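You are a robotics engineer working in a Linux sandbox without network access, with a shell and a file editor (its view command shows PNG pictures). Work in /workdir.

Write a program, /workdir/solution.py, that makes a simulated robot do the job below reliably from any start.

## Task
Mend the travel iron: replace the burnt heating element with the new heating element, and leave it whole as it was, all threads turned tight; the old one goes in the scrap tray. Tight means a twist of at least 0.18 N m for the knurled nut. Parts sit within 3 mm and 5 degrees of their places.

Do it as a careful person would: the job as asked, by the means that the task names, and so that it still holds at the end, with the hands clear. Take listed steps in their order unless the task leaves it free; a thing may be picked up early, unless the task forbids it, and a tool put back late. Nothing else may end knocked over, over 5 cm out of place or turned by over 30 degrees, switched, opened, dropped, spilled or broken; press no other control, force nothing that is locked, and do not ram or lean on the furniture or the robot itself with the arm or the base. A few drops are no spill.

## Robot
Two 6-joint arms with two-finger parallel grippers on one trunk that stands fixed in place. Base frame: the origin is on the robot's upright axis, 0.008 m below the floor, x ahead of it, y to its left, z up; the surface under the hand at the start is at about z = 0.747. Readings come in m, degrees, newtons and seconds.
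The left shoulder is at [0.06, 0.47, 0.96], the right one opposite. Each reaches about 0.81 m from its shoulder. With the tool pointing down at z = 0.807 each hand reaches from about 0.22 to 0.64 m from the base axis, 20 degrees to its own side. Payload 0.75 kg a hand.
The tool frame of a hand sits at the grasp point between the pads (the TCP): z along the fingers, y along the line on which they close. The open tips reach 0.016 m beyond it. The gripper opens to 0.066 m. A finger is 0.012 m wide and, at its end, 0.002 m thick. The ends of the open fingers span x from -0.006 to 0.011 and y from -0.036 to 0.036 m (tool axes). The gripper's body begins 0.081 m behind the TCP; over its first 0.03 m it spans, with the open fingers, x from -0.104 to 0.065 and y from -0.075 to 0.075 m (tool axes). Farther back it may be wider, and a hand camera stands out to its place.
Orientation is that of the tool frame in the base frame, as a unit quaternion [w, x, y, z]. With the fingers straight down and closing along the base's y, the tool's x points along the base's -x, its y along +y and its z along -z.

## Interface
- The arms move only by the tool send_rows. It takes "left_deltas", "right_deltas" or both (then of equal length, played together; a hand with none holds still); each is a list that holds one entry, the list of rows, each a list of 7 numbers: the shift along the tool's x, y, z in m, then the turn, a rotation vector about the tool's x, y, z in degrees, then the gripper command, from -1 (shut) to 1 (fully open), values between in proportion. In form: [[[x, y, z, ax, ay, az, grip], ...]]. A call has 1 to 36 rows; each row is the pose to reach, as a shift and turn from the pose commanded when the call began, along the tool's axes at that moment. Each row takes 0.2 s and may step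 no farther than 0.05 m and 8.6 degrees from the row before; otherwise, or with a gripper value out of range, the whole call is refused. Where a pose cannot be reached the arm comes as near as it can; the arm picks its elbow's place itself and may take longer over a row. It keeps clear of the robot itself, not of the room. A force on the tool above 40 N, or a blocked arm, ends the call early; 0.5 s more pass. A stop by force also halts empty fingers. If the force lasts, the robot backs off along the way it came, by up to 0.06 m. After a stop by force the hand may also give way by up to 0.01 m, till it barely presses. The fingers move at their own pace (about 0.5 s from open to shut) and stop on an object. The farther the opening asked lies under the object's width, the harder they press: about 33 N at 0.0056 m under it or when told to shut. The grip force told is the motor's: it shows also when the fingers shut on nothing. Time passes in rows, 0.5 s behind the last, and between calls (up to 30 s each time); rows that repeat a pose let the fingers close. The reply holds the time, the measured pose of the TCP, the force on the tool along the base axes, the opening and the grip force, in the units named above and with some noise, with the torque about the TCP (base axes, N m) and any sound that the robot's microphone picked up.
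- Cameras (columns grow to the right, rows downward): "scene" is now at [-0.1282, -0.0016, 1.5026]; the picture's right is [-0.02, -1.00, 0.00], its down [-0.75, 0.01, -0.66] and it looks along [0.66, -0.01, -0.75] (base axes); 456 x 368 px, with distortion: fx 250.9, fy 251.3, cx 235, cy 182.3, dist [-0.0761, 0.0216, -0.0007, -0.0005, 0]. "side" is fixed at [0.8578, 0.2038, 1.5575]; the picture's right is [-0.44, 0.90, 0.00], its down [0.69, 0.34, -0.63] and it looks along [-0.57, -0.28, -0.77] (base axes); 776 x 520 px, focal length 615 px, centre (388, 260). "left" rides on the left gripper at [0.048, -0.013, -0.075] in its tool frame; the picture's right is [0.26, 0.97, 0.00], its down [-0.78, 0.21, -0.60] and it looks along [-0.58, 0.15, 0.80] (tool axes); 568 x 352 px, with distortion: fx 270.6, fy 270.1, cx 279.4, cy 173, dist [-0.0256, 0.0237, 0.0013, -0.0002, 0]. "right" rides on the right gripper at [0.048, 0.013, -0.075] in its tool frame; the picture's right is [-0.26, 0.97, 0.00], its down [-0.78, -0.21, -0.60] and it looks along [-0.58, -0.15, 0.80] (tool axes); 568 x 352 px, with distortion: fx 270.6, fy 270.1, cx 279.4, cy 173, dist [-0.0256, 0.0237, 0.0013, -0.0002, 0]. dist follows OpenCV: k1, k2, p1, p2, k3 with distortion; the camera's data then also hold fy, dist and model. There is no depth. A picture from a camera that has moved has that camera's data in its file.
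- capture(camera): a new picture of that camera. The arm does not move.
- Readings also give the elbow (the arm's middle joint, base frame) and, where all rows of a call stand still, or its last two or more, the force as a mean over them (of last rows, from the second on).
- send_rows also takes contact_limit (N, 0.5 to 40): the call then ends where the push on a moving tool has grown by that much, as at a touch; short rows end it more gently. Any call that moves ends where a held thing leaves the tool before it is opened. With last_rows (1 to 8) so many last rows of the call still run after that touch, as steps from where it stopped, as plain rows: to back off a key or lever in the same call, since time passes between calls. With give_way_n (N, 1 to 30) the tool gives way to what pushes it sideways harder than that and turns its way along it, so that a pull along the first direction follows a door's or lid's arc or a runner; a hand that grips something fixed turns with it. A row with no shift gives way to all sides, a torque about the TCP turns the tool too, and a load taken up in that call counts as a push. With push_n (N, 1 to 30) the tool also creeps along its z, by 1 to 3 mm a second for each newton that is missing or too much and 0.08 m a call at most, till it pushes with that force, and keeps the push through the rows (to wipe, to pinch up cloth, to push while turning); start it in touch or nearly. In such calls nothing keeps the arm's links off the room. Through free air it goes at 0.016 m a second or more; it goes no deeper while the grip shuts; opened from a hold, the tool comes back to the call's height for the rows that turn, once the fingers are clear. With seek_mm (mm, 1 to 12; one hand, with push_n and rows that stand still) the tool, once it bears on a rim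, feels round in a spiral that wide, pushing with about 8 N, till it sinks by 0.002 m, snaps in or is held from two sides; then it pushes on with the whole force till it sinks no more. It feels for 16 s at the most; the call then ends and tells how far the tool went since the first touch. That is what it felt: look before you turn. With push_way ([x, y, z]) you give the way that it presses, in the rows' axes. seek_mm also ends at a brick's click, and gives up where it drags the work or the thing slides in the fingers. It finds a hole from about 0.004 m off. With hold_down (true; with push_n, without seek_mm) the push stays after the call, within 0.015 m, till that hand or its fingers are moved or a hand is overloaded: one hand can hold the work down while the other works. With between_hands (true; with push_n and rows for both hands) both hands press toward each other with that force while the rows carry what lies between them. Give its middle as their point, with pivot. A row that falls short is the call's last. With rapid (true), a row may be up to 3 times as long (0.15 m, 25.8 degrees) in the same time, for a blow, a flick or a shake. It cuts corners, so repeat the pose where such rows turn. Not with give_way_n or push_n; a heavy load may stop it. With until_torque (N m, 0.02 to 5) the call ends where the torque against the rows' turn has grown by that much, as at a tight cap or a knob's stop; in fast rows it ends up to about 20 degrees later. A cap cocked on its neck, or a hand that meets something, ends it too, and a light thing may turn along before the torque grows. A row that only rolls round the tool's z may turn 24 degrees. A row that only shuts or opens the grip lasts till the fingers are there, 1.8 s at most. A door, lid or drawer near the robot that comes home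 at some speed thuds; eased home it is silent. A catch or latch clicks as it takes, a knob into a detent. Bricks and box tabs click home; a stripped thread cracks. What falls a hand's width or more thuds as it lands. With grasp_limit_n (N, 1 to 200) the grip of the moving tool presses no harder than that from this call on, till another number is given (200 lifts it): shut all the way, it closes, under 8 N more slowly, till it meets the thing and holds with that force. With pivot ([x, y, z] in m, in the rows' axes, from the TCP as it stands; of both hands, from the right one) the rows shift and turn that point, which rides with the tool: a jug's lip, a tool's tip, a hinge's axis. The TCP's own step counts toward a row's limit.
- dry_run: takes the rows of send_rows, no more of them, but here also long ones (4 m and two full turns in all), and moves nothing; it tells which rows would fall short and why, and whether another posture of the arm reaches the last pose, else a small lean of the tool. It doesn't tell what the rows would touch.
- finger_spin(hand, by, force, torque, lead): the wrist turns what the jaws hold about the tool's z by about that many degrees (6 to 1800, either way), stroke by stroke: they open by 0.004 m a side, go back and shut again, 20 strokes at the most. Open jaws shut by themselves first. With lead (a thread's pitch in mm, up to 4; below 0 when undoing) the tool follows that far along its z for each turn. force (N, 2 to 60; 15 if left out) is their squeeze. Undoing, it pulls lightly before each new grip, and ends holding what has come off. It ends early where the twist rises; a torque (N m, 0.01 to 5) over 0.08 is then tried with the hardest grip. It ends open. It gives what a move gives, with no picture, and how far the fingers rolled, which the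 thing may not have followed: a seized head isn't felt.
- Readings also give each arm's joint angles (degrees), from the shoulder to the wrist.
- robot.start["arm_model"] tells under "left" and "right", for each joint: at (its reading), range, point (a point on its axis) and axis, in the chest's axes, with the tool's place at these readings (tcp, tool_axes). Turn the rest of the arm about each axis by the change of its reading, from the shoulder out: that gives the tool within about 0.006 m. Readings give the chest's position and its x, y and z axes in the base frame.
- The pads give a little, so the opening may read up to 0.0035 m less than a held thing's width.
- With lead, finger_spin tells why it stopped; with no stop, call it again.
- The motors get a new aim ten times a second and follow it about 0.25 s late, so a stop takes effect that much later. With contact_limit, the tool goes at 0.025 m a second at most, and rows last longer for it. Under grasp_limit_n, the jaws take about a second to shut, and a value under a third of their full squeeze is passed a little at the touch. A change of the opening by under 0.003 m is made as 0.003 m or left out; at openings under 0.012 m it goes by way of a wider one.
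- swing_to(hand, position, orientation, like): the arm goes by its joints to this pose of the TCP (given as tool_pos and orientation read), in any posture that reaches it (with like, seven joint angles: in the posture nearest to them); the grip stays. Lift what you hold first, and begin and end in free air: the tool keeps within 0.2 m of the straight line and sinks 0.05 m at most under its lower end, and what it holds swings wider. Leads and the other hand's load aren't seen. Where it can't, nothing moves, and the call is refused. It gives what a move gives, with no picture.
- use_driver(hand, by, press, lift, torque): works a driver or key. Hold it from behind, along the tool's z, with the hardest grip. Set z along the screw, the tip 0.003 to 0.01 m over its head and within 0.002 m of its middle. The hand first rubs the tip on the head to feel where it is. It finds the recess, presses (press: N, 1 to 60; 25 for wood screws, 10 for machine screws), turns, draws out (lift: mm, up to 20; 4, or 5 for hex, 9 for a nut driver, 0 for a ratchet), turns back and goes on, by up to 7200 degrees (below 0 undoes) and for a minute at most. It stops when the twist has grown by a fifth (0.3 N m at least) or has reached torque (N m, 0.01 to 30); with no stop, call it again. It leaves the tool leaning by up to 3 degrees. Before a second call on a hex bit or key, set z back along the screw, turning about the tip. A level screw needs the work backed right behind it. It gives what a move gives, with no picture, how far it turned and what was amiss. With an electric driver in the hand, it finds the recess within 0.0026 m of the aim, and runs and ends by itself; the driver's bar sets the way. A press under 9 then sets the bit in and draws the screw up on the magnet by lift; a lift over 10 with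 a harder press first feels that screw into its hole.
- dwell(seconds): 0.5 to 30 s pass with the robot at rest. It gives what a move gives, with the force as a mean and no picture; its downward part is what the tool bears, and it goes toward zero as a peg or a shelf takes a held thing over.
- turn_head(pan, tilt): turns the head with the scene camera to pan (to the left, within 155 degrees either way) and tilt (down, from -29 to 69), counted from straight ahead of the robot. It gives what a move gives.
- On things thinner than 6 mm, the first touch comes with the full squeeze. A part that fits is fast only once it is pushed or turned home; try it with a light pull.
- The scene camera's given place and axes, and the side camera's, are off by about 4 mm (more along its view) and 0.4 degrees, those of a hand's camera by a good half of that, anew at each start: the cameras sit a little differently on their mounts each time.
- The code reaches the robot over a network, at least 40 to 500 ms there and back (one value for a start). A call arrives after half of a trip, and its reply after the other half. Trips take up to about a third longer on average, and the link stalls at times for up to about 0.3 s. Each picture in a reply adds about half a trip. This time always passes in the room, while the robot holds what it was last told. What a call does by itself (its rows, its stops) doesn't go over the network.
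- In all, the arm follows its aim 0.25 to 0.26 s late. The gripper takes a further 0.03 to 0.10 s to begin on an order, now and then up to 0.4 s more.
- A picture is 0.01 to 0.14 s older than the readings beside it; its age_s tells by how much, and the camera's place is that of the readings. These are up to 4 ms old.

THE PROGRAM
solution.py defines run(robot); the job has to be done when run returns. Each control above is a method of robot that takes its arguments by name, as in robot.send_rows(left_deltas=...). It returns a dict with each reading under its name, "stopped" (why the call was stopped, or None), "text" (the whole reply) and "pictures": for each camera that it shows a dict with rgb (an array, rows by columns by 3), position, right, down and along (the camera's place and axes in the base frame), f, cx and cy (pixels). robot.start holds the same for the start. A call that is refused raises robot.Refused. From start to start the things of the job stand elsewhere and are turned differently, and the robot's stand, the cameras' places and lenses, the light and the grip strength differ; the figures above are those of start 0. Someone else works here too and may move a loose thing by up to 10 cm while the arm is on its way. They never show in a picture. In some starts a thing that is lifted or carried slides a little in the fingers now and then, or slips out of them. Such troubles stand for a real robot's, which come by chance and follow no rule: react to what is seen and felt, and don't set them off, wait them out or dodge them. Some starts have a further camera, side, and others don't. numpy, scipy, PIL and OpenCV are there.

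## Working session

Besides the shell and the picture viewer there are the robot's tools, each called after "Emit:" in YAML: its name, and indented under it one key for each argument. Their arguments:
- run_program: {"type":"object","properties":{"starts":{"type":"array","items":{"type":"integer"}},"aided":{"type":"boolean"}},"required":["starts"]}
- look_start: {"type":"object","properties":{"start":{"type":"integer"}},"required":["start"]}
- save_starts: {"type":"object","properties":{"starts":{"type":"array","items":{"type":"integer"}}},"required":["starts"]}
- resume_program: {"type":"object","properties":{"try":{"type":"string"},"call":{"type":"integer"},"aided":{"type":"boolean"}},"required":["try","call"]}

Start 0 reads:
t: 0.0
left_tool_pos: [0.2762, 0.0849, 1.066]
left_orientation: [-0.004, 0.002, 1.0, 0.007]
left_force: [-0.2, -0.7, -0.4]
left_moment: [-0.02, 0.05, -0.01]
left_opening: 0.066
left_finger_force: 0.1
left_joint angles: [60.7, 17.5, 0.0, 65.3, 0.0, 98.1, 60.5]
left_elbow: [0.132, 0.342, 1.228]
right_tool_pos: [0.3264, -0.1331, 1.0127]
right_orientation: [-0.004, -0.002, 1.0, -0.007]
right_force: [-0.2, 0.0, 0.0]
right_moment: [0.04, -0.03, 0.02]
right_opening: 0.066
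right_finger_force: 0.0
right_joint angles: [51.7, 14.7, 0.0, 79.6, 0.0, 86.6, 51.4]
right_elbow: [0.1431, -0.3648, 1.2349]
chest position: [0.0001, 0.0001, 0.9602]
chest axes: [[1.0, 0.0, 0.0], [0.0, 1.0, 0.0], [0.0, 0.0, 1.0]]
head pan, tilt: [-1.1, 48.9]
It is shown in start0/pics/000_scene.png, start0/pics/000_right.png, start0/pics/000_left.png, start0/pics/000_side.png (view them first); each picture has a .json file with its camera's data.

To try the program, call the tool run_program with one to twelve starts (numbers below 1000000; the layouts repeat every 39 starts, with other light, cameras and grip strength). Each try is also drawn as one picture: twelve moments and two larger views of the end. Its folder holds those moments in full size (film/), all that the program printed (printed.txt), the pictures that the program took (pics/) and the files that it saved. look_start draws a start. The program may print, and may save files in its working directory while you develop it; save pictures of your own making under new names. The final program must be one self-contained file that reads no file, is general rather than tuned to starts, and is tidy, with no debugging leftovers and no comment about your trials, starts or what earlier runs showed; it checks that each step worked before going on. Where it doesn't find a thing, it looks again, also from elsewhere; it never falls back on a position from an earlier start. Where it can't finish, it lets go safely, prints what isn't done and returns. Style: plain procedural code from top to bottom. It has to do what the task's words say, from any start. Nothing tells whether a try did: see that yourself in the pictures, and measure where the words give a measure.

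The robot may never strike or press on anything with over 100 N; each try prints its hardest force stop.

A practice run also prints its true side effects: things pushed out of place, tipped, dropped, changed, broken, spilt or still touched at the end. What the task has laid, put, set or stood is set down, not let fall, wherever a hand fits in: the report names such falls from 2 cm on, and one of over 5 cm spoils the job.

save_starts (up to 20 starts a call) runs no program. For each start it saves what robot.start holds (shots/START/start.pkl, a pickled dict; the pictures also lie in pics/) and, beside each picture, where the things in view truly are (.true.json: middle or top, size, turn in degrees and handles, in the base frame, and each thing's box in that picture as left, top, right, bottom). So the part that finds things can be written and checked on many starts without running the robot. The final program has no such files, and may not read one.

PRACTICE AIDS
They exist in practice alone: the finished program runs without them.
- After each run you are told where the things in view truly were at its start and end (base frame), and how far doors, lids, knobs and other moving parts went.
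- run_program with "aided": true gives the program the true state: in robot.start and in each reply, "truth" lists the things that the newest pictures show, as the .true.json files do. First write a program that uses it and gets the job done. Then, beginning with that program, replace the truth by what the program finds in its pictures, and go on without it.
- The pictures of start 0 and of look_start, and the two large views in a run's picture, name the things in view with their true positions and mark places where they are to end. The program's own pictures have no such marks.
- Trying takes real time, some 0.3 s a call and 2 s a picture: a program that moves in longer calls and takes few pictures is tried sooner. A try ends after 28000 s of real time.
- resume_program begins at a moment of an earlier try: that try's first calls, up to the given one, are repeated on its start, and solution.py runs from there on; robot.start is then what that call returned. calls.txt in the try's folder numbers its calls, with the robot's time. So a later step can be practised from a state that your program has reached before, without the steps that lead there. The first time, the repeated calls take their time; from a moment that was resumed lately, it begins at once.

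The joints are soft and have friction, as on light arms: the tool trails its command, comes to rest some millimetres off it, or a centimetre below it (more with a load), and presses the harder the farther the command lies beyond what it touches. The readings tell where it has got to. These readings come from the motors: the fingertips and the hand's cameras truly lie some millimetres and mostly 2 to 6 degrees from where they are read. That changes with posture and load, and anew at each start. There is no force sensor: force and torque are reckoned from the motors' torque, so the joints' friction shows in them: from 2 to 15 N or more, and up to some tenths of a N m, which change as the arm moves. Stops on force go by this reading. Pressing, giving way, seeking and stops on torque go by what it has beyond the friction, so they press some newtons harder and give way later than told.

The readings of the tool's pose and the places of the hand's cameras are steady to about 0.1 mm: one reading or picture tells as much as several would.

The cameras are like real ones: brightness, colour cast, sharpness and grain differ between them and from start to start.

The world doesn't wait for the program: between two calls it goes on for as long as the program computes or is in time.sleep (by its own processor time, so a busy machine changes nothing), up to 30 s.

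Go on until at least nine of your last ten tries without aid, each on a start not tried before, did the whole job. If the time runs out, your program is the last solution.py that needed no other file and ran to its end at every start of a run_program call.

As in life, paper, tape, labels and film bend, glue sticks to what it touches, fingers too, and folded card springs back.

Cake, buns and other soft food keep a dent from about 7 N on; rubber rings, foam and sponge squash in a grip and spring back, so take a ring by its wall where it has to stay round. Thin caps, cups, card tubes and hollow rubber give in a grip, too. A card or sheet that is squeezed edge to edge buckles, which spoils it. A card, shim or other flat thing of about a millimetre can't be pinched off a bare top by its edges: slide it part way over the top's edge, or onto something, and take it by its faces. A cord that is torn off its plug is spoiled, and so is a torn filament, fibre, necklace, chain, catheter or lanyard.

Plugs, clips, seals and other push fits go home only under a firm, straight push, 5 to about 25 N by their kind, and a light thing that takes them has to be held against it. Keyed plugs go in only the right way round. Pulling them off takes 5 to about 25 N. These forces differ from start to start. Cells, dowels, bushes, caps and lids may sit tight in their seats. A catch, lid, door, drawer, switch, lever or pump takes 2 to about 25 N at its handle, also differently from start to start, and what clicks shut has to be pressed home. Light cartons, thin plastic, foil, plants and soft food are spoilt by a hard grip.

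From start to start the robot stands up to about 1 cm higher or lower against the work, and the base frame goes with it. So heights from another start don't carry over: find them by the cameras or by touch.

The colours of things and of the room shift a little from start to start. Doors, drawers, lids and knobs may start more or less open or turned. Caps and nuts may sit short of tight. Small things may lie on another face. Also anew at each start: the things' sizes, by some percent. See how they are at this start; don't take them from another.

```bash
cd /workdir; ls -laR . | head -60; for f in start0/pics/*.json; do echo $f; cat $f; echo; done; nproc; free -g
```

```text
.:
total 16
drwxr-xr-x  4 agent agent 4096 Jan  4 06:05 .
drwxr-xr-x 22 root  root  4096 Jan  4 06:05 ..
drwxr-xr-x  2 agent agent 4096 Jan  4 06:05 pics
drwxr-xr-x  3 agent agent 4096 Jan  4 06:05 start0

./pics:
total 8
drwxr-xr-x 2 agent agent 4096 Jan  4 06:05 .
drwxr-xr-x 4 agent agent 4096 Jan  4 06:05 ..

./start0:
total 12
drwxr-xr-x 3 agent agent 4096 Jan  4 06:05 .
drwxr-xr-x 4 agent agent 4096 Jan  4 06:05 ..
drwxr-xr-x 2 agent agent 4096 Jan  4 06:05 pics

./start0/pics:
total 1260
drwxr-xr-x 2 agent agent   4096 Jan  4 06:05 .
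drwxr-xr-x 3 agent agent   4096 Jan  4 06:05 ..
-rw-r--r-- 1 agent agent    276 Jan  1  1970 000_left.json
-rw-r--r-- 1 agent agent 258161 Jan  1  1970 000_left.png
-rw-r--r-- 1 agent agent    279 Jan  1  1970 000_right.json
-rw-r--r-- 1 agent agent 259656 Jan  1  1970 000_right.png
-rw-r--r-- 1 agent agent    280 Jan  1  1970 000_scene.json
-rw-r--r-- 1 agent agent 242790 Jan  1  1970 000_scene.png
-rw-r--r-- 1 agent agent    198 Jan  1  1970 000_side.json
-rw-r--r-- 1 agent agent 495169 Jan  1  1970 000_side.png
start0/pics/000_left.json
{"position": [0.2297, 0.0721, 1.142], "right": [-0.2513, 0.9678, 0.0156], "down": [0.7802, 0.1931, 0.5949], "along": [0.5728, 0.1617, -0.8036], "f": 270.6, "cx": 279.4, "cy": 173.0, "fy": 270.1, "dist": [-0.0256, 0.0237, 0.0013, -0.0002, 0], "model": "radial", "age_s": 0.017}
start0/pics/000_right.json
{"position": [0.2804, -0.1185, 1.0872], "right": [0.2531, 0.9673, -0.0152], "down": [0.7816, -0.1952, 0.5925], "along": [0.5702, -0.162, -0.8055], "f": 270.6, "cx": 279.4, "cy": 173.0, "fy": 270.1, "dist": [-0.0256, 0.0237, 0.0013, -0.0002, 0], "model": "radial", "age_s": 0.031}
start0/pics/000_scene.json
{"position": [-0.1282, -0.0016, 1.5026], "right": [-0.0198, -0.9998, 0.0], "down": [-0.7536, 0.0149, -0.6572], "along": [0.6571, -0.013, -0.7537], "f": 250.9, "cx": 235.0, "cy": 182.3, "fy": 251.3, "dist": [-0.0761, 0.0216, -0.0007, -0.0005, 0], "model": "radial", "age_s": 0.035}
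start0/pics/000_side.json
{"position": [0.8578, 0.2038, 1.5575], "right": [-0.4443, 0.8959, 0.0], "down": [0.6933, 0.3438, -0.6334], "along": [-0.5674, -0.2814, -0.7739], "f": 614.7, "cx": 388.0, "cy": 260.0, "age_s": 0.104}
2
               total        used        free      shared  buff/cache   available
Mem:               3           0           3           0           0           3
Swap:              0           0           0
```

View /workdir/start0/pics/000_scene.png

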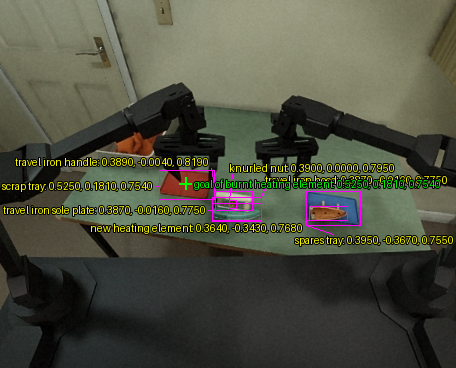

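View /workdir/start0/pics/000_right.png

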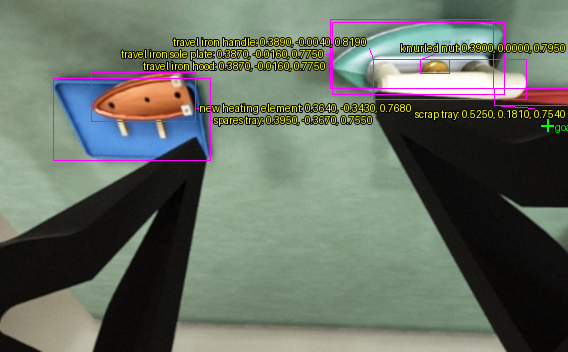

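View /workdir/start0/pics/000_left.png

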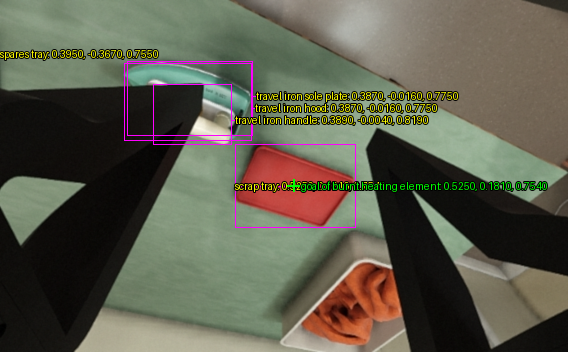

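View /workdir/start0/pics/000_side.png

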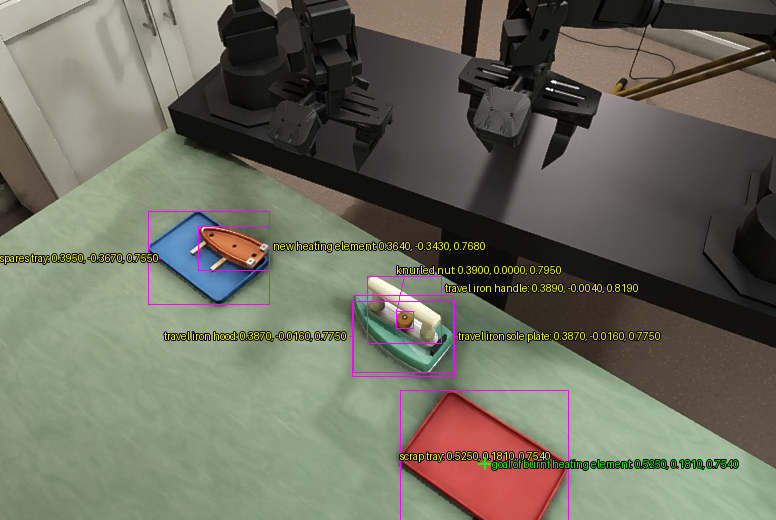

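Emit:
save_starts:
  starts: [0,1,2,3,4,5,6,7,8,9,10,11,12,13,14,15,16,17,18,19]

```text
shots/0: start.pkl, pics/000_scene.true.json, pics/000_right.true.json, pics/000_left.true.json, pics/000_side.true.json
shots/1: start.pkl, pics/000_scene.true.json, pics/000_right.true.json, pics/000_left.true.json, pics/000_side.true.json
shots/2: start.pkl, pics/000_scene.true.json, pics/000_right.true.json, pics/000_left.true.json, pics/000_side.true.json
shots/3: start.pkl, pics/000_scene.true.json, pics/000_right.true.json, pics/000_left.true.json, pics/000_side.true.json
shots/4: start.pkl, pics/000_scene.true.json, pics/000_right.true.json, pics/000_left.true.json, pics/000_side.true.json
shots/5: start.pkl, pics/000_scene.true.json, pics/000_right.true.json, pics/000_left.true.json, pics/000_side.true.json
shots/6: start.pkl, pics/000_scene.true.json, pics/000_right.true.json, pics/000_left.true.json, pics/000_side.true.json
shots/7: start.pkl, pics/000_scene.true.json, pics/000_right.true.json, pics/000_left.true.json, pics/000_side.true.json
shots/8: start.pkl, pics/000_scene.true.json, pics/000_right.true.json, pics/000_left.true.json, pics/000_side.true.json
shots/9: start.pkl, pics/000_scene.true.json, pics/000_right.true.json, pics/000_left.true.json, pics/000_side.true.json
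shots/10: start.pkl, pics/000_scene.true.json, pics/000_right.true.json, pics/000_left.true.json, pics/000_side.true.json
shots/11: start.pkl, pics/000_scene.true.json, pics/000_right.true.json, pics/000_left.true.json, pics/000_side.true.json
shots/12: start.pkl, pics/000_scene.true.json, pics/000_right.true.json, pics/000_left.true.json, pics/000_side.true.json
shots/13: start.pkl, pics/000_scene.true.json, pics/000_right.true.json, pics/000_left.true.json, pics/000_side.true.json
shots/14: start.pkl, pics/000_scene.true.json, pics/000_right.true.json, pics/000_left.true.json, pics/000_side.true.json
shots/15: start.pkl, pics/000_scene.true.json, pics/000_right.true.json, pics/000_left.true.json, pics/000_side.true.json
shots/16: start.pkl, pics/000_scene.true.json, pics/000_right.true.json, pics/000_left.true.json, pics/000_side.true.json
shots/17: start.pkl, pics/000_scene.true.json, pics/000_right.true.json, pics/000_left.true.json, pics/000_side.true.json
shots/18: start.pkl, pics/000_scene.true.json, pics/000_right.true.json, pics/000_left.true.json, pics/000_side.true.json
shots/19: start.pkl, pics/000_scene.true.json, pics/000_right.true.json, pics/000_left.true.json, pics/000_side.true.json
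```

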